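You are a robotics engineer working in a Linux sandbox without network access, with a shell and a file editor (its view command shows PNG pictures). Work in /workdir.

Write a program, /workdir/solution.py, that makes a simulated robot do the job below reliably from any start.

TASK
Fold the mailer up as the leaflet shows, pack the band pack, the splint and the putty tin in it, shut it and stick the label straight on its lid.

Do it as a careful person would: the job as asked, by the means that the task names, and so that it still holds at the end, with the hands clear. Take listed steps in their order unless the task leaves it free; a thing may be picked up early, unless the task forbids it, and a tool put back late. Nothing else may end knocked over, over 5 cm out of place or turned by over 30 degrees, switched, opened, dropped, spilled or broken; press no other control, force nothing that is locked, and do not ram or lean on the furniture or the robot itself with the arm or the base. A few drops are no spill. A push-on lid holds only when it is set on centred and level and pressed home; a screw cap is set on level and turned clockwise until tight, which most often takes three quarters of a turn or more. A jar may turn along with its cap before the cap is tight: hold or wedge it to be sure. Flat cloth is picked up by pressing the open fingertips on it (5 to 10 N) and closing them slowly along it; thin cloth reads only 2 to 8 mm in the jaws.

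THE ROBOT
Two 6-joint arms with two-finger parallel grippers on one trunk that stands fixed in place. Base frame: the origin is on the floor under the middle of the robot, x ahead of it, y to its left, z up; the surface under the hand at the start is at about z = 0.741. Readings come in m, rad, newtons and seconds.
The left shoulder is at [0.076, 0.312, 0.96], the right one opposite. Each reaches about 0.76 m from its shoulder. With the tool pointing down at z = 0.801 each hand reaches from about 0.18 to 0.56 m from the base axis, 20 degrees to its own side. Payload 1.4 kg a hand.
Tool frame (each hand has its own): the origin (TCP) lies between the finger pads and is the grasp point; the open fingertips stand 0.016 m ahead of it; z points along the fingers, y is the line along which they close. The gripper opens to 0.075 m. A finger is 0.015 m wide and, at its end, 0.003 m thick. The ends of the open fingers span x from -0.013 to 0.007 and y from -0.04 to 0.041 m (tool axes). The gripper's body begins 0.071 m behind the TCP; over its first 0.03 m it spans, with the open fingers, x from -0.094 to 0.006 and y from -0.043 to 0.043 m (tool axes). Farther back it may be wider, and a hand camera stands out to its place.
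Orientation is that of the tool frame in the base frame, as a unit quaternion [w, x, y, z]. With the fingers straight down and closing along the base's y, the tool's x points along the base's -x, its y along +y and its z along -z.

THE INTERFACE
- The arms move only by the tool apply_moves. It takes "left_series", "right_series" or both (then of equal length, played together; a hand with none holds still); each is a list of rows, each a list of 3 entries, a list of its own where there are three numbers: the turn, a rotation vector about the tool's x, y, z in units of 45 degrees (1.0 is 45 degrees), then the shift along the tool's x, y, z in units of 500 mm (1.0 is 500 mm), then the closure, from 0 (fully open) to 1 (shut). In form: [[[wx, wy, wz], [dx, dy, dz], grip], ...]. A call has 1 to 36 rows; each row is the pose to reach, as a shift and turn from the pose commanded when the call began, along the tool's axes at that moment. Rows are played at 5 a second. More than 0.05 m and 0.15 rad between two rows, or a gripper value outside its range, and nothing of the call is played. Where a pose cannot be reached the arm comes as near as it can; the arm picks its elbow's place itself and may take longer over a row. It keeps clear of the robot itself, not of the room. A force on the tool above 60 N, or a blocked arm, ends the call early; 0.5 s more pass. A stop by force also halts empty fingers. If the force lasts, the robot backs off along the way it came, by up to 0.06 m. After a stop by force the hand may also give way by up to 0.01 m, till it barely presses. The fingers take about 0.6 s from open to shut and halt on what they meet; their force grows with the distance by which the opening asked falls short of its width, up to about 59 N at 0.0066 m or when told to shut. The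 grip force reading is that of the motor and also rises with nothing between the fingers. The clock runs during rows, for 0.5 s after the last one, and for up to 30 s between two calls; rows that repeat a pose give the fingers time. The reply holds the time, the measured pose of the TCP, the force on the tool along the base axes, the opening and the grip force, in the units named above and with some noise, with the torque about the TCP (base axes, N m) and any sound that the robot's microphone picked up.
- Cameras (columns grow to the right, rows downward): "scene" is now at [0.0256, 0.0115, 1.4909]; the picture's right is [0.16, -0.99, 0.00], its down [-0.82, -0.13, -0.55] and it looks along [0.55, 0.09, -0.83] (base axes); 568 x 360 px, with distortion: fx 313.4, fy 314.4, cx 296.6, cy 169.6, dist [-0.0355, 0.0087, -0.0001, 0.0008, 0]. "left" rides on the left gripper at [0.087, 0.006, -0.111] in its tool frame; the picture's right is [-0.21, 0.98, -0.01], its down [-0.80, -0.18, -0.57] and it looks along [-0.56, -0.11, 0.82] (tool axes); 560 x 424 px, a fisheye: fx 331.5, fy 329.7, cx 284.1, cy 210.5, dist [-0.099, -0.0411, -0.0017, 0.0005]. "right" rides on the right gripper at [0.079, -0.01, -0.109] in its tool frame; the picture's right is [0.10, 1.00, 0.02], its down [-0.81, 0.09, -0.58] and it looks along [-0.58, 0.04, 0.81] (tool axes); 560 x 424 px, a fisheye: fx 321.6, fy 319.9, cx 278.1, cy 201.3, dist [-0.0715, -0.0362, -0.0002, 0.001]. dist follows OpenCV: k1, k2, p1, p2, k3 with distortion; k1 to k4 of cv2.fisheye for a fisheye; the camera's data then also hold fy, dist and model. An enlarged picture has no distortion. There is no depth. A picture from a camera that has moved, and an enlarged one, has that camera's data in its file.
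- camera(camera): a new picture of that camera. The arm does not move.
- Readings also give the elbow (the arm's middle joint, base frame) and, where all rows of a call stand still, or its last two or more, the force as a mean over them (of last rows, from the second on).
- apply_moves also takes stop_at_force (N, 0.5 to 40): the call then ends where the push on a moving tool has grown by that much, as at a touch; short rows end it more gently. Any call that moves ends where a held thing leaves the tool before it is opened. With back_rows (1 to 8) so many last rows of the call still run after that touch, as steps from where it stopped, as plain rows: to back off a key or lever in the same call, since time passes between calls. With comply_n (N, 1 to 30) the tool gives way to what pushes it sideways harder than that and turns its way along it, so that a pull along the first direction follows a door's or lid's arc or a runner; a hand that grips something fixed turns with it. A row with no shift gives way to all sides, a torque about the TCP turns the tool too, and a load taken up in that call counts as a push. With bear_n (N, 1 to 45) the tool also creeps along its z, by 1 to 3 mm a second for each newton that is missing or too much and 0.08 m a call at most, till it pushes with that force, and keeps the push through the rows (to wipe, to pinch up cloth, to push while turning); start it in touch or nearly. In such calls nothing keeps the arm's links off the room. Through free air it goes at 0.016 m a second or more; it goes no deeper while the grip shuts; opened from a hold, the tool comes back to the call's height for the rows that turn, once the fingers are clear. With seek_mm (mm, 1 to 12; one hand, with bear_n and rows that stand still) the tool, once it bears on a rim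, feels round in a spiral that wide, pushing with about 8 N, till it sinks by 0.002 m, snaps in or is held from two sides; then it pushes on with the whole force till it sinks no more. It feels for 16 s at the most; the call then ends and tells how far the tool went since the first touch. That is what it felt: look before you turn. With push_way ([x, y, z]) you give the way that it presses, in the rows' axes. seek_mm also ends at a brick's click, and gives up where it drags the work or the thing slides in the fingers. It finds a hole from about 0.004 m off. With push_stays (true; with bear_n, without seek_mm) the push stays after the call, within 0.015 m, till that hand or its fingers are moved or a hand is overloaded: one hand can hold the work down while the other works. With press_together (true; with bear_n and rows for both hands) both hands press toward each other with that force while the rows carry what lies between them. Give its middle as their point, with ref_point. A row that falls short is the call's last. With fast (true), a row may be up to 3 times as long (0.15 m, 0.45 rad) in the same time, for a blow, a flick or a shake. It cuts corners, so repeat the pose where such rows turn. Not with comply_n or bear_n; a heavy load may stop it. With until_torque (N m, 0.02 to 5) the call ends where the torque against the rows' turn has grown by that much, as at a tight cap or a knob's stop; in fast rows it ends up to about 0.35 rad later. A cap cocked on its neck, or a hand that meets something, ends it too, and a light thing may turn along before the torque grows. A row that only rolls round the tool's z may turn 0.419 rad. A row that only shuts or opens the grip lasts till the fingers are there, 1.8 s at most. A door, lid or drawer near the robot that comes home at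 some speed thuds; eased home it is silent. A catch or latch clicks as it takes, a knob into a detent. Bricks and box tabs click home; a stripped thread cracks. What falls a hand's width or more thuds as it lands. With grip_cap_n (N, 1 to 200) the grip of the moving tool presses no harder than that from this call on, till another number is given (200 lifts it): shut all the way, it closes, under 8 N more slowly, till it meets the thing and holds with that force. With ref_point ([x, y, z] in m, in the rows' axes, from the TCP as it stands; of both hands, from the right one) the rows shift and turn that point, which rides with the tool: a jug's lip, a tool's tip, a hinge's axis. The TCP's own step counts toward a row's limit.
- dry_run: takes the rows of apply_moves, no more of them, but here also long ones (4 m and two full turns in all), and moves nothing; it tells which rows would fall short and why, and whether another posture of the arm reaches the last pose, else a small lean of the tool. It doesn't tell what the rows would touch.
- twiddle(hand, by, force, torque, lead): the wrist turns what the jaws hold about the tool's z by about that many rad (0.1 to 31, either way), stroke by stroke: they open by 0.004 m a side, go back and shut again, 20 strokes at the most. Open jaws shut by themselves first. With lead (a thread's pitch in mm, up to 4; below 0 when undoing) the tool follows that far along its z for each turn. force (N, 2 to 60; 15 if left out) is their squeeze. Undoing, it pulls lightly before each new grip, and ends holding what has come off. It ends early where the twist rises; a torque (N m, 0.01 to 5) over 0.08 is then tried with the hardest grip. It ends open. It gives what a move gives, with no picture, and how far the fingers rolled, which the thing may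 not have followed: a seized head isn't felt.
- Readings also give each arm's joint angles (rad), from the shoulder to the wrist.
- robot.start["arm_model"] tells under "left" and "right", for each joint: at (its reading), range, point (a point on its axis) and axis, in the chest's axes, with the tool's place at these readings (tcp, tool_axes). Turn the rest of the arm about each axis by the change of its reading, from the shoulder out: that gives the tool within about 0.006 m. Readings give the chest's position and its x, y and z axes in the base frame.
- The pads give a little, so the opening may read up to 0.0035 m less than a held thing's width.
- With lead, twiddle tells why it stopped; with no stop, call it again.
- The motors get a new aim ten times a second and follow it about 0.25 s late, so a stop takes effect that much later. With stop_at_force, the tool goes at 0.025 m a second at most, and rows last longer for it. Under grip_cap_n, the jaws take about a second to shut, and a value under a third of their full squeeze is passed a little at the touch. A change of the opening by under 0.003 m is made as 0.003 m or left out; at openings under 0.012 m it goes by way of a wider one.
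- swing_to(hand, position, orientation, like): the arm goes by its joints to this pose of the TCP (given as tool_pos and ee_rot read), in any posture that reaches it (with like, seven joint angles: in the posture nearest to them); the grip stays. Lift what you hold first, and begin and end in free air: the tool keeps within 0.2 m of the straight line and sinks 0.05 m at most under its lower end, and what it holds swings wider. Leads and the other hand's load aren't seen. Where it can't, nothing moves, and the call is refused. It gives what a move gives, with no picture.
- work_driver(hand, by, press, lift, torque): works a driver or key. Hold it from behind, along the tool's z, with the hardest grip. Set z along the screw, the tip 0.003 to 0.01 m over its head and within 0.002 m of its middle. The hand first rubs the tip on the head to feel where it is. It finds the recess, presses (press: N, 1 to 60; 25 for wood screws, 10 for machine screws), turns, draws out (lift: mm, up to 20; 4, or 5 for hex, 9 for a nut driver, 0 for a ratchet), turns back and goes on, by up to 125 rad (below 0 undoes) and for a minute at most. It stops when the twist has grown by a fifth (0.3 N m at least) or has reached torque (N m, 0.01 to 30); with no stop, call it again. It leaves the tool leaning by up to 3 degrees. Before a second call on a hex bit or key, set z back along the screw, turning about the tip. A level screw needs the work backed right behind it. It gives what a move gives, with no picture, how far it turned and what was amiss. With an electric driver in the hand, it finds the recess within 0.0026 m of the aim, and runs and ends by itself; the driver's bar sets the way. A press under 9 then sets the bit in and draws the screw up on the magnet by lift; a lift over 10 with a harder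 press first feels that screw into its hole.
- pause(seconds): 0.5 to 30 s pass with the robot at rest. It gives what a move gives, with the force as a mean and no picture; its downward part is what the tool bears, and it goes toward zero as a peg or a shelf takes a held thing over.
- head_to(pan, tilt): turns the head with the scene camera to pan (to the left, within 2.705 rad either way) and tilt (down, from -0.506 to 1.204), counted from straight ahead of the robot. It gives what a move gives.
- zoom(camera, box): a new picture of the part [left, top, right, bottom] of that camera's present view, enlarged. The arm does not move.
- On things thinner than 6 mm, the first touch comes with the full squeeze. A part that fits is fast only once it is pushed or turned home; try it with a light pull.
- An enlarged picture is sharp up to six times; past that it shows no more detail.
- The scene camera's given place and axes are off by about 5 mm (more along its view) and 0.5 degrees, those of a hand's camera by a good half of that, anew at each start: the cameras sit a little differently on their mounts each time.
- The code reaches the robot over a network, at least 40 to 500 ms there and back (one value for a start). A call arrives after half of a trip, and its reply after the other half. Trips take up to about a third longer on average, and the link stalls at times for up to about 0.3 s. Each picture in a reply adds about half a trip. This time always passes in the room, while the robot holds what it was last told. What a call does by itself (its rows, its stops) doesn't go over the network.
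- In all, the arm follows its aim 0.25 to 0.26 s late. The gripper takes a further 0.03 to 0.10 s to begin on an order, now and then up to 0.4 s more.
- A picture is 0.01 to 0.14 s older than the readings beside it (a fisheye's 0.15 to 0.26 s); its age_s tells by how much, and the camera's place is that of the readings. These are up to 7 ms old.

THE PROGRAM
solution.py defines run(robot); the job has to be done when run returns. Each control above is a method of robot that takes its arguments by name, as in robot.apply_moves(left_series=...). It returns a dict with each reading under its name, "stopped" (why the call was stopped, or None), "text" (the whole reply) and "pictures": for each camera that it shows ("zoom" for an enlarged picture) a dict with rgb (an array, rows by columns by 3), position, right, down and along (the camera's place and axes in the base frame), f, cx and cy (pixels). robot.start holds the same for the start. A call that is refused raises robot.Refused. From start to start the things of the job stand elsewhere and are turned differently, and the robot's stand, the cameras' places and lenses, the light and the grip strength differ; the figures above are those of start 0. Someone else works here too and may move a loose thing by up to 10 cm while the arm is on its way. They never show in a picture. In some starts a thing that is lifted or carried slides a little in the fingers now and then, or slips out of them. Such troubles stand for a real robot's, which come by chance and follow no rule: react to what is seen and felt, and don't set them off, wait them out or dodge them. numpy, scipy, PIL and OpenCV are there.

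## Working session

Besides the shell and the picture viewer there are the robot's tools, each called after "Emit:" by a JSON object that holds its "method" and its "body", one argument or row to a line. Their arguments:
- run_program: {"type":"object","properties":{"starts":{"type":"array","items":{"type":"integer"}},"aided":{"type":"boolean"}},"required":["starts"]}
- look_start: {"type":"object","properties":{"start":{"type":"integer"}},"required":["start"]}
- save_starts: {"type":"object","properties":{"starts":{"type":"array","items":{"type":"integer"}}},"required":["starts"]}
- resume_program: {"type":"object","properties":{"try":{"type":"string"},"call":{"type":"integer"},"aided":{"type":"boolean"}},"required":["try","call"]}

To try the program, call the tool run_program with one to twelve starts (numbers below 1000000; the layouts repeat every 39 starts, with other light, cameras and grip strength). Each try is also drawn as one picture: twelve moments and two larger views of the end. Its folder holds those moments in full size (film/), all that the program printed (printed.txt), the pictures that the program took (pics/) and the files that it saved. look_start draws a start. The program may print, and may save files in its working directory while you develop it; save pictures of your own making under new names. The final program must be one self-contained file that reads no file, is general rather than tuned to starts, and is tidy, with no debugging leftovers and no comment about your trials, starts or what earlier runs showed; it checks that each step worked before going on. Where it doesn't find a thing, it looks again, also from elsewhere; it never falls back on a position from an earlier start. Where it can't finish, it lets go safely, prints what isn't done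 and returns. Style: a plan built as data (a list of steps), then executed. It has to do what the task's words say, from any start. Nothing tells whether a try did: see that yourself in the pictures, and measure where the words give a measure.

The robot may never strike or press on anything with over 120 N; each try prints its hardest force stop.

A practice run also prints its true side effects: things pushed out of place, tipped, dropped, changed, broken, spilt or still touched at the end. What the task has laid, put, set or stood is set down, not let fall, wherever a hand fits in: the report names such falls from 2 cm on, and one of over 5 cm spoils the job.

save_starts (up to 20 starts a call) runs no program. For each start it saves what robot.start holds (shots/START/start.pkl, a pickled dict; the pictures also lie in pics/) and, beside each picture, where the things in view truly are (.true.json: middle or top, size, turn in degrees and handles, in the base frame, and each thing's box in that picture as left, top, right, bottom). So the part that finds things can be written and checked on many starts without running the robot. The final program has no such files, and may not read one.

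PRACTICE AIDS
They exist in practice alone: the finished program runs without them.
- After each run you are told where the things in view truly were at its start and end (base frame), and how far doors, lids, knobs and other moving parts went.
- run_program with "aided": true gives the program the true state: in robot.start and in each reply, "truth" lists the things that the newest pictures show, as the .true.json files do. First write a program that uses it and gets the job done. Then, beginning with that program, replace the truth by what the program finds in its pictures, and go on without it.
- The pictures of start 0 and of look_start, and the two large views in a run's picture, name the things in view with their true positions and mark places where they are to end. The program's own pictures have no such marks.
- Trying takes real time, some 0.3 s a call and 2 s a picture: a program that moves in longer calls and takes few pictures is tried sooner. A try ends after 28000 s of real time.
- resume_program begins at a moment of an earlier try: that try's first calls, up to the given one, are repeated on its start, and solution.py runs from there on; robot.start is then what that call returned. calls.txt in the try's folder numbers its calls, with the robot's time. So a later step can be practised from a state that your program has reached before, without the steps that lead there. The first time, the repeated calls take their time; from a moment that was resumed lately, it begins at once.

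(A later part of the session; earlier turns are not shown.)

```bash
cd /workdir; sh l.sh 4 0.8 | sed 's/tip\[[^]]*\]//'
```

```text
[8s] dragged: l  err[ 3.5 23.7  9.2] F[-2.1  2.6  1.8] r tip[68.   9.6  2.7] err[-11.   14.6  11.7] F[-0.3  2.1  4.1]  M[388, 71, 736] -83 t0 |   
[346.9  47.8 734.2]
[18s] to 0: l  err[-22.4   4.1   2.1] F[-22.5  -1.1  17.3]  M[387, 72, 736] -83 t0 |   stops so far: 1, the hardest at 60 N
[20s] back -30: l  err[-27.    1.8  20.8] F[-35.6  -5.3  38. ]  M[387, 72, 736] -83 t0 |   stops so far: 1, the hardest at 60 N
[23s] to 15: l  err[-3.5 -3.5 -7.2] F[-0.7  0.3 -0.7]  M[388, 62, 736] -80 t0 |   stops so far: 1, the hardest at 60 N
[25s] back -30: l  err[ 9.3 -0.5 21.7] F[-5.  -2.8 10.8]  M[399, 49, 736] -78 t0 |   stops so far: 1, the hardest at 60 N
[27s] to 30: l  err[ 0.3  2.3 -5.8] F[-0.1 -0.2 -0.6]  M[399, 49, 736] -78 t0 |   stops so far: 1, the hardest at 60 N
[30s] back -30: l  err[-3.  -0.7 21.6] F[-19.5  -2.5  25.5]  M[399, 49, 736] -78 t0 |   stops so far: 1, the hardest at 60 N
[32s] to 50: l  err[ 1.7  1.4 -4.1] F[-1.1  0.6  0.3]  M[399, 49, 736] -78 t0 |   stops so far: 1, the hardest at 60 N
[35s] back -30: l  err[-2.5  0.9 21.5] F[-18.2  -2.1  21.9]  M[399, 49, 736] -78 t0 |   stops so far: 1, the hardest at 60 N
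[37s] to 70: l  err[-0.  -0.5 -5.3] F[-1.9  0.7  1.1]  M[399, 49, 736] -78 t0 |   stops so far: 1, the hardest at 60 N
[40s] back -20: l  err[ 0.1  0.1 15.1] F[-12.1  -4.2  16.8]  M[399, 49, 736] -78 t0 |   stops so far: 1, the hardest at 60 N
[42s] to 90: l  err[-0.6 -0.2 -7.4] F[ 0.1  1.2 -1.4]  M[399, 49, 736] -78 t0 |   stops so far: 1, the hardest at 60 N
[45s] back 0: l  err[0.6 0.  1.1] F[-2.4 -0.7  6.1]  M[399, 49, 736] -78 t0 |   stops so far: 1, the hardest at 60 N
[48s] to 110: l  err[-1.2 -1.7 -8.8] F[-0.8 -2.2 -0.2]  M[399, 49, 736] -78 t0 |   stops so far: 1, the hardest at 60 N
[51s] back 20: l  err[-0.2  0.6 -5.9] F[-0.3 -1.6  2.2]  M[399, 49, 736] -78 t0 |   stops so far: 1, the hardest at 60 N
[54s] to 130: l  err[-0.3  0.5 -6.5] F[ 0.  -0.7  0.4]  M[399, 49, 736] -78 t0 |   stops so far: 1, the hardest at 60 N
[58s] back 40: l  err[-0.3  1.  -6.2] F[ 1.1 -0.6  0.6]  M[399, 49, 736] -78 t0 |   stops so far: 1, the hardest at 60 N
[61s] to 150: l  err[-0.5  1.2 -7.2] F[-2.1 -1.2  1.6]  M[399, 49, 736] -78 t0 |   stops so far: 1, the hardest at 60 N
[65s] back 60: l  err[-0.5  0.7 -6.1] F[ 0.  -1.3  0.1]  M[399, 49, 736] -78 t0 |   stops so far: 1, the hardest at 60 N
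[68s] to 165: l  err[-2.   1.  -6.6] F[0.4 0.2 0.3]  M[399, 49, 736] -78 t0 |   stops so far: 1, the hardest at 60 N
[71s] back 75: l  err[-1.1 -0.3 -7. ] F[ 1.1 -2.2  0.6]  M[399, 49, 736] -78 t0 |   stops so far: 1, the hardest at 60 N
[78s] wait: l  err[-1.1 -0.3 -7. ] F[ 0.7 -0.4  0.8]  M[399, 49, 736] -78 t0 |   stops so far: 1, the hardest at 60 N
[85s] wait: l  err[-1.1 -0.3 -7. ] F[ 0.9 -1.   0. ]  M[399, 49, 736] -78 t0 |   stops so far: 1, the hardest at 60 N
```

View /workdir/tmp/m.jpg

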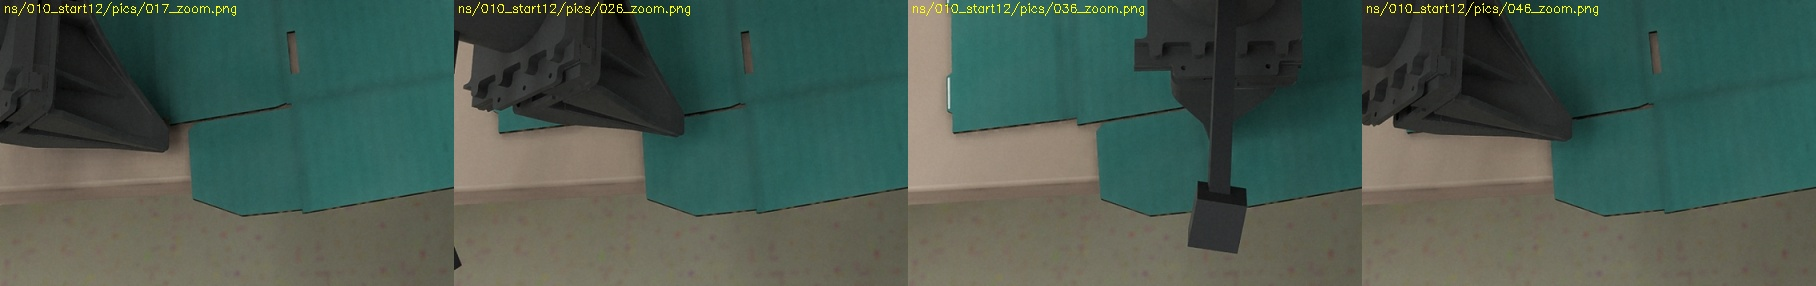

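```bash
cd /workdir; python3 - <<'E'
s=open('exp/e4.py').read()
a=s.index("    M2=M@");b=s.index("    M=true_mailer(rig.reply);Rm")
s=s[:a]+'''    goal=M@pose(None,[0.06,-0.12,0])
    for fz,mu in [(8,0.5),(12,0.5),(8,0.5),(8,0.5)]:
        M=true_mailer(rig.reply);d=goal[:3,3]-M[:3,3]
        if np.linalg.norm(d)<0.008: break
        M2=blend(M,goal,min(1,0.07/np.linalg.norm(d)));F=np.array([0,0,-fz]);F2=F+unit(d)*mu*fz
        rig.move({h:[H(M,15),H(M),pushing(rig,h,H(M),F),pushing(rig,h,H(M),F2),pushing(rig,h,H(M2),F2)] for h,H in (('left',Hl),('right',Hr))},speed=0.06)
        state(rig,'dragged',M2);log((inverse(M2)@true_mailer(rig.reply))[:3,3]*1000)
        rig.move({h:[H(M2),H(M2,20)] for h,H in (('left',Hl),('right',Hr))})
    if true_mailer(rig.reply)[0,3]>goal[0,3]+0.012: return
'''+s[b:]
open('exp/e4.py','w').write(s)
E
sh b.sh e4
```

```text
(no output)
```

Emit:
{"method": "run_program", "body": {
  "starts": [12],
  "aided": true
}}

```text
start 12: the program ran to its end; ended at 94 s after 37 calls; force stops 0; side effects: kit box is still touched; picture: runs/011_start12/film.png
truly, at the start (base frame, m): mailer middle [0.45, 0.119, 0.736], turned -84.0 degrees; band pack middle [0.473, -0.23, 0.743], turned -16.0 degrees; mailer inside top [0.454, 0.119, 0.737], turned -84.0 degrees; splint middle [0.573, 0.466, 0.744], turned 74.0 degrees; putty tin middle [0.482, 0.424, 0.743], turned 27.0 degrees; label middle [0.66, -0.149, 0.809], turned -109.0 degrees; mailer right front ear middle [0.372, -0.017, 0.736], turned to -0.0 degrees (shut 90.0, open 0.0); mailer right wall top middle [0.468, -0.05, 0.736], turned to 0.0 degrees (shut 90.0, open 0.0); mailer right inner wall middle [0.472, -0.084, 0.736], turned to 0.0 degrees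 (shut 90.0, open 0.0); mailer right outer wall middle [0.464, -0.015, 0.736], turned to 0.0 degrees (shut 90.0, open 0.0); mailer front wall middle [0.358, 0.109, 0.736], turned to 0.0 degrees (shut 90.0, open 0.0); mailer right back ear middle [0.555, 0.002, 0.736], turned to 0.0 degrees (shut 90.0, open 0.0); mailer back wall middle [0.543, 0.129, 0.736], turned to -0.0 degrees (shut 90.0, open 0.0); mailer left front ear middle [0.346, 0.236, 0.736], turned to -0.0 degrees (shut 90.0, open 0.0); mailer left inner wall middle [0.429, 0.322, 0.736], turned to 0.0 degrees (shut 90.0, open 0.0); mailer right lid wing middle [0.647, 0.024, 0.736], turned to 0.0 degrees (shut 90.0, open 0.0)
truly, at the end (base frame, m): mailer middle [0.339, 0.05, 0.736], turned -84.0 degrees; band pack middle [0.473, -0.23, 0.743], turned -16.0 degrees; mailer inside top [0.343, 0.05, 0.737], turned -84.0 degrees; splint middle [0.573, 0.466, 0.744], turned 74.0 degrees; putty tin middle [0.482, 0.424, 0.743], turned 27.0 degrees; label middle [0.66, -0.149, 0.809], turned -109.0 degrees; mailer right outer wall middle [0.353, -0.085, 0.736], turned to 0.0 degrees (shut 90.0, open 0.0); mailer back wall middle [0.432, 0.059, 0.736], turned to 0.0 degrees (shut 90.0, open 0.0); mailer right back ear middle [0.444, -0.067, 0.736], turned to 0.0 degrees (shut 90.0, open 0.0); mailer left front ear middle [0.235, 0.167, 0.736], turned to 0.0 degrees (shut 90.0, open 0.0); mailer right wall top middle [0.357, -0.119, 0.736], turned to 0.0 degrees (shut 90.0, open 0.0); mailer left outer wall middle [0.325, 0.184, 0.736], turned to -0.0 degrees (shut 90.0, open 0.0); mailer front wall middle [0.247, 0.04, 0.736], turned to 0.1 degrees (shut 90.0, open 0.0); mailer left wall top middle [0.321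, 0.219, 0.736], turned to 0.0 degrees (shut 90.0, open 0.0); mailer right front ear middle [0.261, -0.087, 0.736], turned to 0.0 degrees (shut 90.0, open 0.0); mailer left inner wall middle [0.318, 0.253, 0.736], turned to -0.0 degrees (shut 90.0, open 0.0)
truly, parts that move: mailer right front ear turns from 90 (shut) to 0 (open) degrees: -0 at the start, -0 to -0 on the way, 0 at the end; mailer right wall top turns from 90 (shut) to 0 (open) degrees: 0 at the start, 0 to 0 on the way, 0 at the end; mailer right inner wall turns from 90 (shut) to 0 (open) degrees: 0 at the start, 0 to 0 on the way, -0 at the end; mailer right outer wall turns from 90 (shut) to 0 (open) degrees: 0 at the start, 0 to 0.1 on the way, 0 at the end; mailer front wall turns from 90 (shut) to 0 (open) degrees: 0 at the start, 0 to 0.1 on the way, 0.1 at the end; mailer right back ear turns from 90 (shut) to 0 (open) degrees: 0 at the start, 0 to 0 on the way, 0 at the end; mailer back wall turns from 90 (shut) to 0 (open) degrees: -0 at the start, -0 to -0 on the way, 0 at the end; mailer left front ear turns from 90 (shut) to 0 (open) degrees: -0 at the start, -0 to -0 on the way, 0 at the end
```

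```bash
cd /workdir; sh l.sh 4 0.8 | sed '/dragged/!s/tip\[[^]]*\]//'
```

```text
[8s] dragged: l tip[-74.1   0.8   4.5] err[ 4.3 36.9 16.8] F[-3.5  5.6  6.9] r tip[74.6 -2.5  1. ] err[-27.   41.3  32.2] F[-1.3  6.7  8.7]  M[399, 88, 736] -84 t0 |   
[-5.8  8.6  0. ]
[14s] dragged: l tip[-75.8  -2.2   4.2] err[11.8 46.9 18.8] F[-2.6  5.3  8.3] r tip[77.9 -2.6 -0.5] err[-40.2  62.2  34.1] F[ 0.3  5.3 14.9]  M[347, 54, 736] -85 t0 |   
[-4.4  7.5  0. ]
[18s] dragged: l tip[-73.9   0.1   3.7] err[ 6.3 31.  13.1] F[-2.2  0.9  3.4] r tip[72.2 -2.   1.4] err[-30.3  39.9  26. ] F[-2.1  4.   5.9]  M[340, 50, 736] -84 t0 |   
[-2.9  3.4  0. ]
[27s] to 0: l  err[-8.6 18.6 56.3] F[ 2.2 -0.3 -3.8]  M[339, 50, 736] -84 t0 |   
[29s] back -30: l  err[-12.2  22.1  59.3] F[-0.7  0.6  3.1]  M[339, 50, 736] -84 t0 |   
[31s] to 15: l  err[-6.5 19.5 55.8] F[-0.3  0.1 -1.5]  M[339, 50, 736] -84 t0 |   
[34s] back -30: l  err[-12.   21.4  59.6] F[-0.1  0.1  2.8]  M[339, 50, 736] -84 t0 |   
[36s] to 30: l  err[-5.6 18.7 55.3] F[-0.9  1.2 -3.1]  M[339, 50, 736] -84 t0 |   
[39s] back -30: l  err[-11.9  21.3  59.9] F[-2.3  1.4  0.4]  M[339, 50, 736] -84 t0 |   
[41s] to 50: l  err[-4.2 19.5 54.6] F[ 0.4  0.5 -1.3]  M[339, 50, 736] -84 t0 |   
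[44s] back -30: l  err[-12.3  20.8  60.1] F[-1.4  0.9  1.7]  M[339, 50, 736] -84 t0 |   
[46s] to 70: l  err[-2.5 18.3 53. ] F[-0.8  1.1 -0.3]  M[339, 50, 736] -84 t0 |   
[48s] back -20: l  err[-10.5  20.6  59.2] F[-0.  -1.1  1.7]  M[339, 50, 736] -84 t0 |   
[51s] to 90: l  err[-3.  18.4 50.6] F[-1.5 -2.4 -0.3]  M[339, 50, 736] -84 t0 |   
[54s] back 0: l  err[-8.9 20.6 58.7] F[ 1.5 -1.   2.9]  M[339, 50, 736] -84 t0 |   
[57s] to 110: l  err[-2.9 19.4 50.4] F[-0.9 -0.5  0.3]  M[339, 50, 736] -84 t0 |   
[60s] back 20: l  err[-6.8 19.9 58.9] F[-0.7  0.8  0.8]  M[339, 50, 736] -84 t0 |   
[63s] to 130: l  err[-5.6 18.5 48.9] F[-1.3 -2.4  0.3]  M[339, 50, 736] -84 t0 |   
[66s] back 40: l  err[-5.5 21.5 57. ] F[ 1.1 -0.3  0.8]  M[339, 50, 736] -84 t0 |   
[70s] to 150: l  err[-7.2 18.4 47. ] F[-1.7 -2.1  0. ]  M[339, 50, 736] -84 t0 |   
[73s] back 60: l  err[-3.4 19.6 55.6] F[ 0.1 -0.9  0. ]  M[339, 50, 736] -84 t0 |   
[76s] to 165: l  err[-8.5 18.2 47.5] F[-0.7 -0.2  0.3]  M[339, 50, 736] -84 t0 |   
[80s] back 75: l  err[-3.  20.4 53.2] F[ 0.9 -3.1  0.8]  M[339, 50, 736] -84 t0 |   
[87s] wait: l  err[-3.  20.1 53.1] F[-0.2 -0.2  0.8]  M[339, 50, 736] -84 t0 |   
[94s] wait: l  err[-3.  20.1 53.1] F[ 0.9 -0.9  0.3]  M[339, 50, 736] -84 t0 |   
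```

View /workdir/tmp/m.jpg

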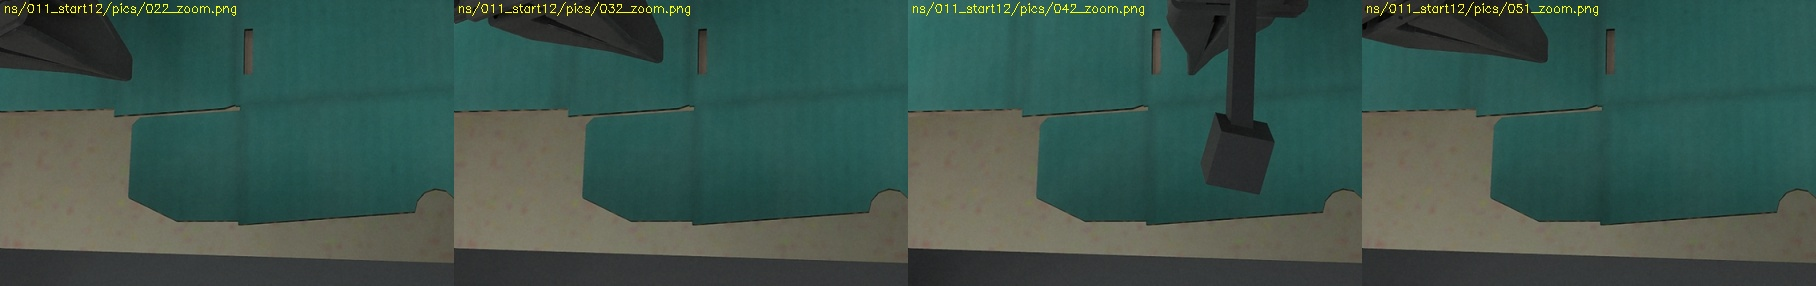

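```bash
cd /workdir; cat runs/011*/calls.txt | head -14; cat > exp/e5.py <<'E'
import pickle
def run(robot):
    rig=stored_rig(robot,12);M=true_mailer(robot.start)
    rig.swing('right',pose(axes(-EZ,-EX),[0.25,-0.48,0.98]))
    h='left';rng=np.random.default_rng(0);out=[]
    rig.swing(h,pose(axes(-EZ,-EX),[0.4,0.2,0.8]))
    back=inverse(rig.arms[h].told)
    while len(out)<450:
        tilt=rng.uniform(0,70)*DEG;az=rng.uniform(0,6.28);a=rng.uniform(0,6.28)
        R=rot(np.array([math.cos(az),math.sin(az),0])*tilt)@axes(-EZ,[math.cos(a),math.sin(a),0])
        T=pose(R,[rng.uniform(0.16,0.36),rng.uniform(-0.1,0.55),rng.uniform(0.75,0.85)])
        q,mg=solve_arm(h,T)
        if mg<0.05: continue
        q0=solve_arm(h,rig.arms[h].told)[0]
        rows=[back@forward(h,q0+(q-q0)*s)[0] for s in (0.5,1)]
        try: r=robot.dry_run(left_series=[[(rotvec(D[:3,:3])/(45*DEG)).tolist(),(D[:3,3]/0.5).tolist(),0] for D in rows])
        except robot.Refused as e: log(e);continue
        out.append((T,r['text']))
    pickle.dump(out,open('dry.pkl','wb'))
E
sh b.sh e5
```

```text
1 1.3 s swing_to
2 2.9 s swing_to
3 4.1 s apply_moves
4 7.9 s apply_moves
5 9.7 s apply_moves
6 13.8 s apply_moves
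7 15.8 s apply_moves
8 18.4 s apply_moves
9 19.9 s apply_moves
10 22.1 s apply_moves
11 24.3 s apply_moves
12 26.6 s apply_moves
13 29.0 s apply_moves
14 31.3 s apply_moves
```

Emit:
{"method": "run_program", "body": {
  "starts": [12],
  "aided": true
}}

```text
start 12: the program ran to its end; ended at 116 s after 452 calls; force stops 0; side effects: none; picture: runs/012_start12/film.png
truly, at the start (base frame, m): mailer middle [0.45, 0.119, 0.736], turned -84.0 degrees; band pack middle [0.473, -0.23, 0.743], turned -16.0 degrees; mailer inside top [0.454, 0.119, 0.737], turned -84.0 degrees; splint middle [0.573, 0.466, 0.744], turned 74.0 degrees; putty tin middle [0.482, 0.424, 0.743], turned 27.0 degrees; label middle [0.66, -0.149, 0.809], turned -109.0 degrees; mailer right front ear middle [0.372, -0.017, 0.736], turned to -0.0 degrees (shut 90.0, open 0.0); mailer right wall top middle [0.468, -0.05, 0.736], turned to 0.0 degrees (shut 90.0, open 0.0); mailer right inner wall middle [0.472, -0.084, 0.736], turned to 0.0 degrees (shut 90.0, open 0.0); mailer right outer wall middle [0.464, -0.015, 0.736], turned to 0.0 degrees (shut 90.0, open 0.0); mailer front wall middle [0.358, 0.109, 0.736], turned to 0.0 degrees (shut 90.0, open 0.0); mailer right back ear middle [0.555, 0.002, 0.736], turned to 0.0 degrees (shut 90.0, open 0.0); mailer back wall middle [0.543, 0.129, 0.736], turned to -0.0 degrees (shut 90.0, open 0.0); mailer left front ear middle [0.346, 0.236, 0.736], turned to -0.0 degrees (shut 90.0, open 0.0); mailer left inner wall middle [0.429, 0.322, 0.736], turned to 0.0 degrees (shut 90.0, open 0.0); mailer right lid wing middle [0.647, 0.024, 0.736], turned to 0.0 degrees (shut 90.0, open 0.0)
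truly, at the end (base frame, m): mailer middle [0.45, 0.119, 0.736], turned -84.0 degrees; band pack middle [0.473, -0.23, 0.743], turned -16.0 degrees; mailer inside top [0.454, 0.119, 0.737], turned -84.0 degrees; splint middle [0.573, 0.466, 0.744], turned 74.0 degrees; putty tin middle [0.482, 0.424, 0.743], turned 27.0 degrees; label middle [0.66, -0.149, 0.809], turned -109.0 degrees; mailer left outer wall middle [0.436, 0.253, 0.736], turned to 0.0 degrees (shut 90.0, open 0.0); mailer left front ear middle [0.346, 0.236, 0.736], turned to -0.0 degrees (shut 90.0, open 0.0); mailer left wall top middle [0.432, 0.288, 0.736], turned to 0.0 degrees (shut 90.0, open 0.0); mailer front wall middle [0.358, 0.109, 0.736], turned to 0.0 degrees (shut 90.0, open 0.0); mailer left inner wall middle [0.429, 0.322, 0.736], turned to 0.0 degrees (shut 90.0, open 0.0); mailer left back ear middle [0.528, 0.255, 0.736], turned to 0.0 degrees (shut 90.0, open 0.0); mailer back wall middle [0.543, 0.129, 0.736], turned to -0.0 degrees (shut 90.0, open 0.0); mailer right front ear middle [0.372, -0.017, 0.736], turned to -0.0 degrees (shut 90.0, open 0.0); mailer right outer wall middle [0.464, -0.015, 0.736], turned to 0.0 degrees (shut 90.0, open 0.0); mailer left lid wing middle [0.623, 0.253, 0.736], turned to 0.0 degrees (shut 90.0, open 0.0)
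truly, parts that move: mailer right front ear turns from 90 (shut) to 0 (open) degrees: -0 at the start, -0 to -0 on the way, -0 at the end; mailer right wall top turns from 90 (shut) to 0 (open) degrees: 0 at the start, 0 to 0 on the way, 0 at the end; mailer right inner wall turns from 90 (shut) to 0 (open) degrees: 0 at the start, 0 to 0 on the way, 0 at the end; mailer right outer wall turns from 90 (shut) to 0 (open) degrees: 0 at the start, 0 to 0 on the way, 0 at the end; mailer front wall turns from 90 (shut) to 0 (open) degrees: 0 at the start, 0 to 0 on the way, 0 at the end; mailer right back ear turns from 90 (shut) to 0 (open) degrees: 0 at the start, 0 to 0 on the way, 0 at the end; mailer back wall turns from 90 (shut) to 0 (open) degrees: -0 at the start, -0 to -0 on the way, -0 at the end; mailer left front ear turns from 90 (shut) to 0 (open) degrees: -0 at the start, -0 to -0 on the way, -0 at the end
```

```bash
cd /workdir; cat > tools/dry.py <<'E'
import sys,pickle,re,collections; sys.path[:0]=['src','tools']
from core import *
np.set_printoptions(precision=3,suppress=True,linewidth=190)
D=pickle.load(open('runs/012_start12/dry.pkl','rb'))
print(collections.Counter(re.sub(r'-?[\d.]+','N',t)[:150] for T,t in D).most_common(8))
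im=np.full((500,1500,3),255,np.uint8)
for T,t in D:
    q=solve_arm('left',T)[0];P=forward('left',q)[1];bad='short' in t
    ps=[apply(T,[0.087,0,-0.111]),apply(T,[-0.044,0,-0.085]),P[4]]
    k=np.argmin([ps[0][0]-0.02,ps[1][0]-0.055,ps[2][0]-0.035]);p=ps[k]
    cv2.circle(im,(int(k*500+p[0]*1500),int((1.03-p[2])*1500)),3,(0,0,255) if bad else (0,160,0),-1)
for k in range(3):
    for x in (0,0.1,0.15,0.2,0.3): im[:,int(k*500+x*1500)]=128;cv2.putText(im,str(x),(int(k*500+x*1500),12),0,0.4,(0,0,0))
for z in (0.8,0.9,1.0): im[int((1.03-z)*1500)]=128
cv2.imwrite('tmp/m.jpg',im)
E
python3 tools/dry.py
```

```text
[('every row is in reach', 312), ("left hand would fall short: row N (row N: the arm would meet the robot's body; short by N m and N rad; no clear posture reaches the last pose from her", 132), ("left hand would fall short: row N (row N: the arm would meet the robot's body; short by N m and N rad; another posture of the arm reaches the last pos", 3), ('left hand would fall short: row N (row N: joint N at its end (N is at the shoulder); short by N m and N rad; no clear posture reaches the last pose fr', 2), ("left hand would fall short: row N, N (row N: the arm would meet the robot's body; short by N m and N rad; no clear posture reaches the last pose from ", 1)]
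```

View /workdir/tmp/m.jpg

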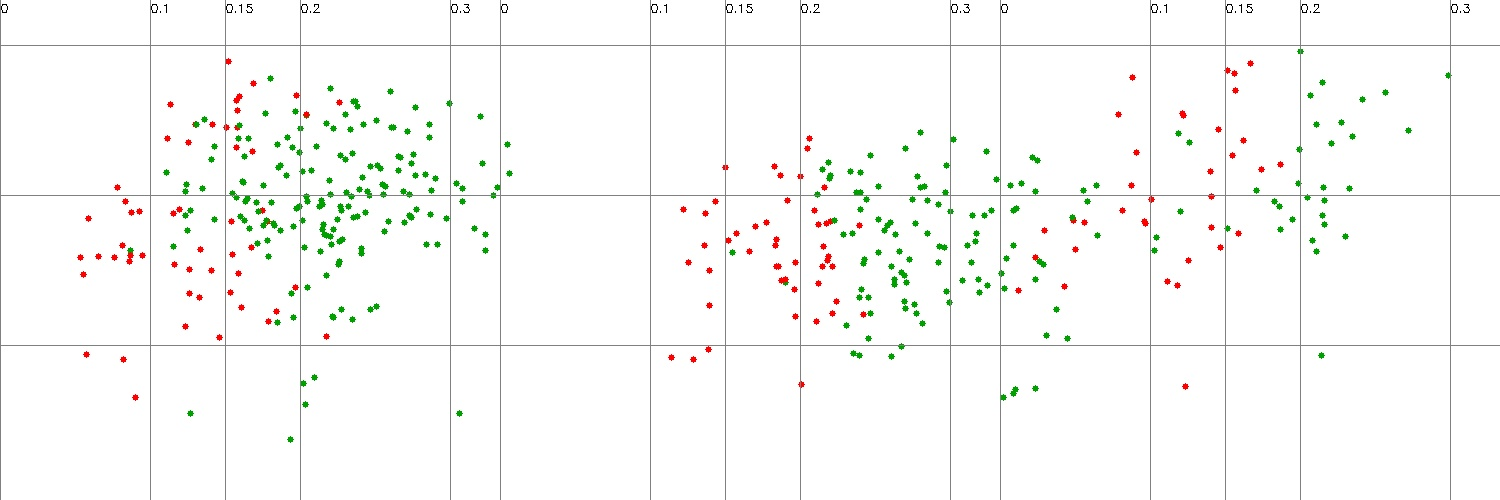

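```bash
cd /workdir && ls && cat b.sh l.sh && cat src/core.py src/blank.py src/motion.py
```

```text
__pycache__
b.sh
exp
l.sh
pics
runs
shots
solution.py
src
start0
tmp
tools
cd /workdir; cat src/core.py src/blank.py src/motion.py exp/stored.py exp/dev.py exp/$1.py > solution.py; python3 -m py_compile solution.py
cd /workdir; d=$(ls -d runs/* | tail -1); cut -c1-${W:-220} $d/log.txt | tail -n ${N:-200}; python3 tools/mont.py tmp/m.jpg ${1:-3} ${2:-1} $(ls $d/pics/*zoom.png | tail -n ${3:-12}) 2>/dev/null
import math

import cv2
import numpy as np
from scipy.spatial.transform import Rotation

MM = 0.001
DEG = math.pi / 180
EX, EY, EZ = np.eye(3)
HANDS = ("left", "right")


# ---------------------------------------------------------------- geometry

def unit(v):
    v = np.asarray(v, float)
    return v / np.linalg.norm(v)


def cross(a, b):
    return np.array([a[1] * b[2] - a[2] * b[1], a[2] * b[0] - a[0] * b[2], a[0] * b[1] - a[1] * b[0]])


def rot(vector):
    return cv2.Rodrigues(np.asarray(vector, float))[0]


def rotvec(matrix):
    return Rotation.from_matrix(matrix).as_rotvec()


def pose(turn=None, place=(0, 0, 0)):
    T = np.eye(4)
    if turn is not None:
        T[:3, :3] = turn
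    T[:3, 3] = place
    return T


def inverse(T):
    return pose(T[:3, :3].T, -T[:3, :3].T @ T[:3, 3])


def apply(T, points):
    return np.asarray(points, float) @ T[:3, :3].T + T[:3, 3]


def axes(z, x):
    """The turn whose z axis is z and whose x axis is as near x as it can be."""
    z = unit(z)
    x = unit(np.asarray(x, float) - z * np.dot(x, z))
    return np.column_stack([x, cross(z, x), z])


def about(point, vector):
    """A turn by a rotation vector about a line through a point."""
    R = rot(vector)
    return pose(R, point - R @ np.asarray(point, float))


def blend(A, B, share):
    turn = rotvec(A[:3, :3].T @ B[:3, :3])
    return pose(A[:3, :3] @ rot(turn * share), A[:3, 3] + (B[:3, 3] - A[:3, 3]) * share)


def gap(A, B):
    """Distance and angle between two poses."""
    cosine = (np.sum(A[:3, :3] * B[:3, :3]) - 1) / 2
    return float(np.linalg.norm(A[:3, 3] - B[:3, 3])), math.acos(min(1.0, max(-1.0, cosine)))


def wrap(angle, period=2 * math.pi):
    return (angle + period / 2) % period - period / 2


# ---------------------------------------------------------------- arms
# Joint vectors: base yaw, shoulder, elbow, wrist pitch, wrist yaw, roll, with the same signs for both arms.

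ARM_BASE = {"left": np.array([0.06, 0.3, 0.96]), "right": np.array([0.06, -0.3, 0.96])}
LINKS = np.array([[0.02, 0, 0], [0, 0, 0.264], [0.245, 0, 0.06], [0.074, 0, 0], [0, 0, 0], [0.1663, 0, -0.044]])
JOINT_AXES = np.array([EZ, EY, EY, EY, -EZ, EX])
FLANGE = np.array([[0.0, 0, 1], [0, 1, 0], [-1, 0, 0]])
JOINT_LOW = np.array([-2.5, -1.535, -1.535, -1.535, -1.535, -2.059])
JOINT_HIGH = np.array([2.5, 2.059, 1.483, 1.535, 1.535, 2.059])


def joints_from_reading(hand, angles):
    s = 1 if hand == "right" else -1
    a = angles
    return np.array([s * a[0], a[1], a[3] - math.pi / 2, a[4], s * (a[5] - math.pi / 2), s * a[6]])


def reading_from_joints(hand, q):
    s = 1 if hand == "right" else -1
    return [float(v) for v in (s * q[0], q[1], 0, q[2] + math.pi / 2, q[3], s * q[4] + math.pi / 2, s * q[5])]


def forward(hand, q):
    """The tool's pose, and a point on each joint's axis with that axis."""
    R, p = np.eye(3), ARM_BASE[hand]
    points, lines = [], []
    for angle, axis, link in zip(q, JOINT_AXES, LINKS):
        points.append(p)
        lines.append(R @ axis)
        R = R @ rot(axis * angle)
        p = p + R @ link
    return pose(R @ FLANGE, p), np.array(points), np.array(lines)


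def solve_arm(hand, T):
    """Joints for a tool pose, elbow up, and their least distance from a limit (below 0: out of reach)."""
    F = T[:3, :3] @ FLANGE.T
    centre = T[:3, 3] - F @ LINKS[5] - ARM_BASE[hand]
    yaw = math.atan2(centre[1], centre[0])
    c, s = math.cos(yaw), math.sin(yaw)
    L = np.array([[c, s, 0], [-s, c, 0], [0, 0, 1]]) @ F
    side = -math.asin(min(1.0, max(-1.0, L[1, 0])))
    pitch = math.atan2(-L[2, 0], L[0, 0])
    roll = math.atan2(-L[1, 2], L[1, 1])
    r = math.hypot(centre[0], centre[1]) - LINKS[0, 0] - LINKS[3, 0] * math.cos(pitch)
    h = centre[2] + LINKS[3, 0] * math.sin(pitch)
    upper, fore = LINKS[1, 2], math.hypot(LINKS[2, 0], LINKS[2, 2])
    span = math.hypot(r, h)
    bend = math.acos(min(1.0, max(-1.0, (span ** 2 - upper ** 2 - fore ** 2) / (2 * upper * fore))))
    shoulder = math.atan2(r, h) - math.atan2(fore * math.sin(bend), upper + fore * math.cos(bend))
    elbow = bend - math.atan2(LINKS[2, 0], LINKS[2, 2])
    q = np.array([yaw, shoulder, elbow, wrap(pitch - shoulder - elbow), side, roll])
    margin = min(np.min(q - JOINT_LOW), np.min(JOINT_HIGH - q), 8 * (upper + fore - 0.005 - span))
    return q, float(margin)


# ---------------------------------------------------------------- cameras

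class View:
    """A picture with its camera's lens and place."""

    def __init__(self, data):
        self.rgb = np.asarray(data["rgb"])
        u, _, vt = np.linalg.svd(np.column_stack([data["right"], data["down"], data["along"]]))
        self.given = pose(u @ vt, data["position"])
        self.pose = self.given
        self.focal = np.array([data["f"], data.get("fy", data["f"])], float)
        self.centre = np.array([data["cx"], data["cy"]], float)
        self.model = data.get("model")
        self.dist = np.asarray(data.get("dist", np.zeros(5)), float)
        self.size = np.array(self.rgb.shape[1::-1])

    def project(self, points, place=None):
        T = self.pose if place is None else place
        c = (np.asarray(points, float) - T[:3, 3]) @ T[:3, :3]
        k = self.dist
        if self.model == "fisheye":
            r = np.hypot(c[..., 0], c[..., 1]) + 1e-12
            t = np.minimum(np.arctan2(r, c[..., 2]), 1.25)
            t2 = t * t
            xy = c[..., :2] * (t * (1 + t2 * (k[0] + t2 * (k[1] + t2 * (k[2] + t2 * k[3])))) / r)[..., None]
        else:
            xy = c[..., :2] / np.maximum(c[..., 2:], 1e-3)
            if self.model:
                x, y = xy[..., 0], xy[..., 1]
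                r2 = np.minimum(x * x + y * y, 3.0)
                g = 1 + r2 * (k[0] + r2 * (k[1] + r2 * k[4]))
                xy = np.stack([x * g + 2 * k[2] * x * y + k[3] * (r2 + 2 * x * x),
                               y * g + 2 * k[3] * x * y + k[2] * (r2 + 2 * y * y)], -1)
        return xy * self.focal + self.centre

    def rays(self, pixels):
        xy = (np.asarray(pixels, float) - self.centre) / self.focal
        k = self.dist
        if self.model == "fisheye":
            d = np.linalg.norm(xy, axis=-1, keepdims=True) + 1e-12
            t = np.linspace(0, 1.2, 240)
            t = np.interp(d, t * (1 + k[0] * t ** 2 + k[1] * t ** 4 + k[2] * t ** 6 + k[3] * t ** 8), t)
            c = np.concatenate([xy / d * np.sin(t), np.cos(t)], -1)
        else:
            if self.model:
                xy = cv2.undistortPoints(xy.reshape(-1, 1, 2), np.eye(3), k).reshape(xy.shape)
            c = np.concatenate([xy, np.ones_like(xy[..., :1])], -1)
            c /= np.linalg.norm(c, axis=-1, keepdims=True)
        return c @ self.pose[:3, :3].T

    def on_plane(self, pixels, height):
        d, o = self.rays(pixels), self.pose[:3, 3]
        return o + d * ((height - o[2]) / np.minimum(d[..., 2:], -1e-3))

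    def inside(self, pixels, border=2):
        return np.all((pixels >= border) & (pixels <= self.size - 1 - border), axis=-1)


def sample(image, pixels):
    """Values of an image at a grid of fractional pixels."""
    pixels = np.asarray(pixels, np.float32)
    return cv2.remap(image, pixels[..., 0], pixels[..., 1], cv2.INTER_LINEAR, borderMode=cv2.BORDER_REPLICATE)


def read_pose(reply, hand):
    w, x, y, z = reply[hand + "_ee_rot"]
    return pose(Rotation.from_quat([x, y, z, w]).as_matrix(), reply[hand + "_tool_pos"])


def quaternion(T):
    x, y, z, w = Rotation.from_matrix(T[:3, :3]).as_quat()
    return [float(w), float(x), float(y), float(z)]


# ---------------------------------------------------------------- the mailer
# Its frame: origin under the middle of its floor, x to its right, y toward its lid, z up.

CARD = 3 * MM


def _both_sides(half):
    return half + [(-x, y) for x, y in reversed(half) if x]


def _panels():
    """name: (parent, point on the crease, axis that folds it up, outline), for the flat blank in mm."""
    ear = [(100, 65), (153.5, 65), (157, 68.5), (157, 106), (132.5, 119.5), (100, 122)]
    panels = {
        "floor": (None, (0, 0), (1, 0), _both_sides([(103.2, -61.5), (103.2, 61.5)])),
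        "front": ("floor", (0, -61.5), (-1, 0),
                  _both_sides([(0, -114), (7.5, -117), (10.5, -124.5), (100, -124.5), (100, -61.5)])),
        "back": ("floor", (0, 61.5), (1, 0), _both_sides([(100, 61.5), (100, 124.5)])),
        "lid": ("back", (0, 124.5), (1, 0), _both_sides([(92.2, 124.5), (92.2, 244)])),
        "tuck": ("lid", (0, 244), (1, 0),
                 _both_sides([(87.3, 244), (87.3, 278), (84.5, 289), (76.5, 297), (65.5, 300)])),
    }
    side = {
        "front ear": ("front", 100, [(x, -y) for x, y in reversed(ear)]),
        "back ear": ("back", 100, ear),
        "outer": ("floor", 103.2, [(103.2, -61.5), (166.4, -62.3), (166.4, 62.3), (103.2, 61.5)]),
        "top": ("outer", 166.4, [(166.4, -58), (173.1, -58), (173.1, 58), (166.4, 58)]),
        "inner": ("top", 173.1, [(173.1, -58), (233.7, -55.5), (233.7, 55.5), (173.1, 58)]),
        "wing": ("lid", 92.2, [(92.2, 126.5), (99, 127), (110, 131.5), (128, 148), (145.7, 176.5),
                               (145.7, 217.5), (92.2, 236.5)]),
    }
    for hand, s in (("left", -1), ("right", 1)):
        for name, (parent, crease, outline) in side.items():
            panels[f"{hand} {name}"] = (f"{hand} {parent}" if parent in side else parent, (s * crease, 0),
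                                        (0, -s), [(s * x, y) for x, y in outline[::s]])
    return {name: (parent, np.array([*point, 1.5]) * MM, np.array([*axis, 0.0]),
                   np.array([(x, y, 1.5) for x, y in outline]) * MM)
            for name, (parent, point, axis, outline) in panels.items()}


PANELS = _panels()


def folded(angles):
    """For each panel, the motion that takes it from the flat blank to where these creases put it."""
    places = {None: np.eye(4)}
    for name, (parent, point, axis, _) in PANELS.items():
        angle = angles.get(name, 0.0)
        places[name] = places[parent] @ about(point, axis * angle) if angle else places[parent]
    return places


# ---------------------------------------------------------------- moving

class Trouble(Exception):
    """A step that did not work."""


def gravity_torques(hand, q):
    T, points, lines = forward(hand, q)
    middles = np.vstack([(points[1:4] + points[2:5]) / 2, points[4], apply(T, [-0.044, 0, -0.095])])
    weights = -9.81 * np.array([1.24, 0.85, 0.46, 0.35, 0.6])
    torques = np.zeros(6)
    for j in range(1, 6):
        moment = weights[j - 1:] @ (middles[j - 1:] - points[j])
        torques[j] = lines[j, 0] * moment[1] - lines[j, 1] * moment[0]
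    return torques


class Arm:
    """One arm: what it was told, what it reads, and how its true pose differs from the read one."""

    # wrist zeros, turn and shift of the base, sag of four joints, play of two, turn and shift of the camera
    USUAL = np.array([0] * 9 + [0.0005, 0.0002, 0.0005, 0.0003, 0.0025, 0.0015] + [0] * 6, float)
    SPREAD = np.array([0.04] * 3 + [0.008] * 3 + [0.007] * 3 + [0.0003, 0.0003, 0.002, 0.001, 0.0015, 0.001]
                      + [0.005] * 3 + [0.003] * 3)

    def __init__(self, hand, start):
        self.hand = hand
        self.errors = self.USUAL.copy()
        self.grip = 0.0
        self.update(start)
        self.told = self.read
        self.mount = inverse(self.read) @ View(start["pictures"][hand]).given

    def update(self, reply):
        self.read = read_pose(reply, self.hand)
        self.opening = reply[self.hand + "_opening"]
        self.force = np.array(reply[self.hand + "_contact_force"])

    def _bend(self, torques, errors):
        bend = np.zeros(6)
        bend[3:] += errors[:3]
        bend[1:5] += errors[9:13] * torques[1:5]
        bend[3:5] += errors[13:15] * np.tanh(torques[3:5] / 0.1)
        return bend

    def _base(self, errors):
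        return pose(None, errors[6:9]) @ about(ARM_BASE[self.hand], errors[3:6])

    def true_at(self, q, torques, errors):
        return self._base(errors) @ forward(self.hand, q + self._bend(torques, errors))[0]

    def to_true(self, read):
        q = solve_arm(self.hand, read)[0]
        return self.true_at(q, gravity_torques(self.hand, q), self.errors)

    def joints_for(self, true):
        """The joint readings at a true pose, and how much room the joints have left there."""
        q, margin = solve_arm(self.hand, inverse(self._base(self.errors)) @ true)
        q = q - self._bend(gravity_torques(self.hand, q), self.errors)
        return q, min(margin, np.min(q - JOINT_LOW), np.min(JOINT_HIGH - q))

    def to_read(self, true):
        return forward(self.hand, np.clip(self.joints_for(true)[0], JOINT_LOW + 0.01, JOINT_HIGH - 0.01))[0]

    def camera_mount(self, errors=None):
        errors = self.errors if errors is None else errors
        return self.mount @ pose(rot(errors[15:18]), errors[18:21])

    @property
    def at(self):
        return self.to_true(self.read)

    @property
    def aim(self):
        return self.to_true(self.told)


class Rig:
    """The robot, moved by true poses of its tools."""

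    def __init__(self, robot):
        self.robot = robot
        self.arms = {hand: Arm(hand, robot.start) for hand in HANDS}
        self.reply = robot.start
        self.sounds = []

    def _note(self, reply):
        self.reply = reply
        for arm in self.arms.values():
            arm.update(reply)
        return reply

    def wait(self, seconds=0.5):
        return self._note(self.robot.pause(seconds=seconds))

    def swing(self, hand, true):
        arm = self.arms[hand]
        read = arm.to_read(true)
        self._note(self.robot.swing_to(hand=hand, position=[float(v) for v in read[:3, 3]],
                                       orientation=quaternion(read),
                                       like=reading_from_joints(hand, solve_arm(hand, read)[0])))
        arm.told = read

    def move(self, paths, speed=0.1, spin=0.65, **options):
        """Plays paths of equal length together: {hand: [pose or (pose, grip), ...]}."""
        rows = {hand: [] for hand in paths}
        last = {hand: (self.arms[hand].aim, self.arms[hand].grip) for hand in paths}
        for goals in zip(*paths.values()):
            goals = {hand: goal if isinstance(goal, tuple) else (goal, last[hand][1])
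                     for hand, goal in zip(paths, goals)}
            gaps = np.array([gap(last[hand][0], goals[hand][0]) for hand in paths])
            count = max(1, math.ceil(5 * np.max(gaps / [speed, spin]) - 0.05))
            for hand in paths:
                (A, a), (B, b) = last[hand], goals[hand]
                rows[hand] += [(self.arms[hand].to_read(blend(A, B, k / count)), a + (b - a) * k / count)
                               for k in range(1, count + 1)]
            last = goals
        return self.play(rows, **options)

    def play(self, rows, **options):
        total = len(next(iter(rows.values())))
        size = math.ceil(total / math.ceil(total / 36))
        for first in range(0, total, size):
            series = {}
            for hand, steps in rows.items():
                back = inverse(self.arms[hand].told)
                series[hand + "_series"] = [
                    [(rotvec((back @ T)[:3, :3]) / (45 * DEG)).tolist(), ((back @ T)[:3, 3] / 0.5).tolist(),
                     float(min(1.0, max(0.0, grip)))] for T, grip in steps[first:first + size]]
            reply = self._note(self.robot.apply_moves(**series, **options))
            for hand, steps in rows.items():
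                arm = self.arms[hand]
                arm.told, arm.grip = steps[first:first + size][-1]
                if reply["stopped"]:
                    arm.told = arm.read
            if reply["stopped"]:
                break
        return self.reply

    def grip(self, hand, closure, **options):
        return self.play({hand: [(self.arms[hand].told, closure)] * 2}, **options)
```

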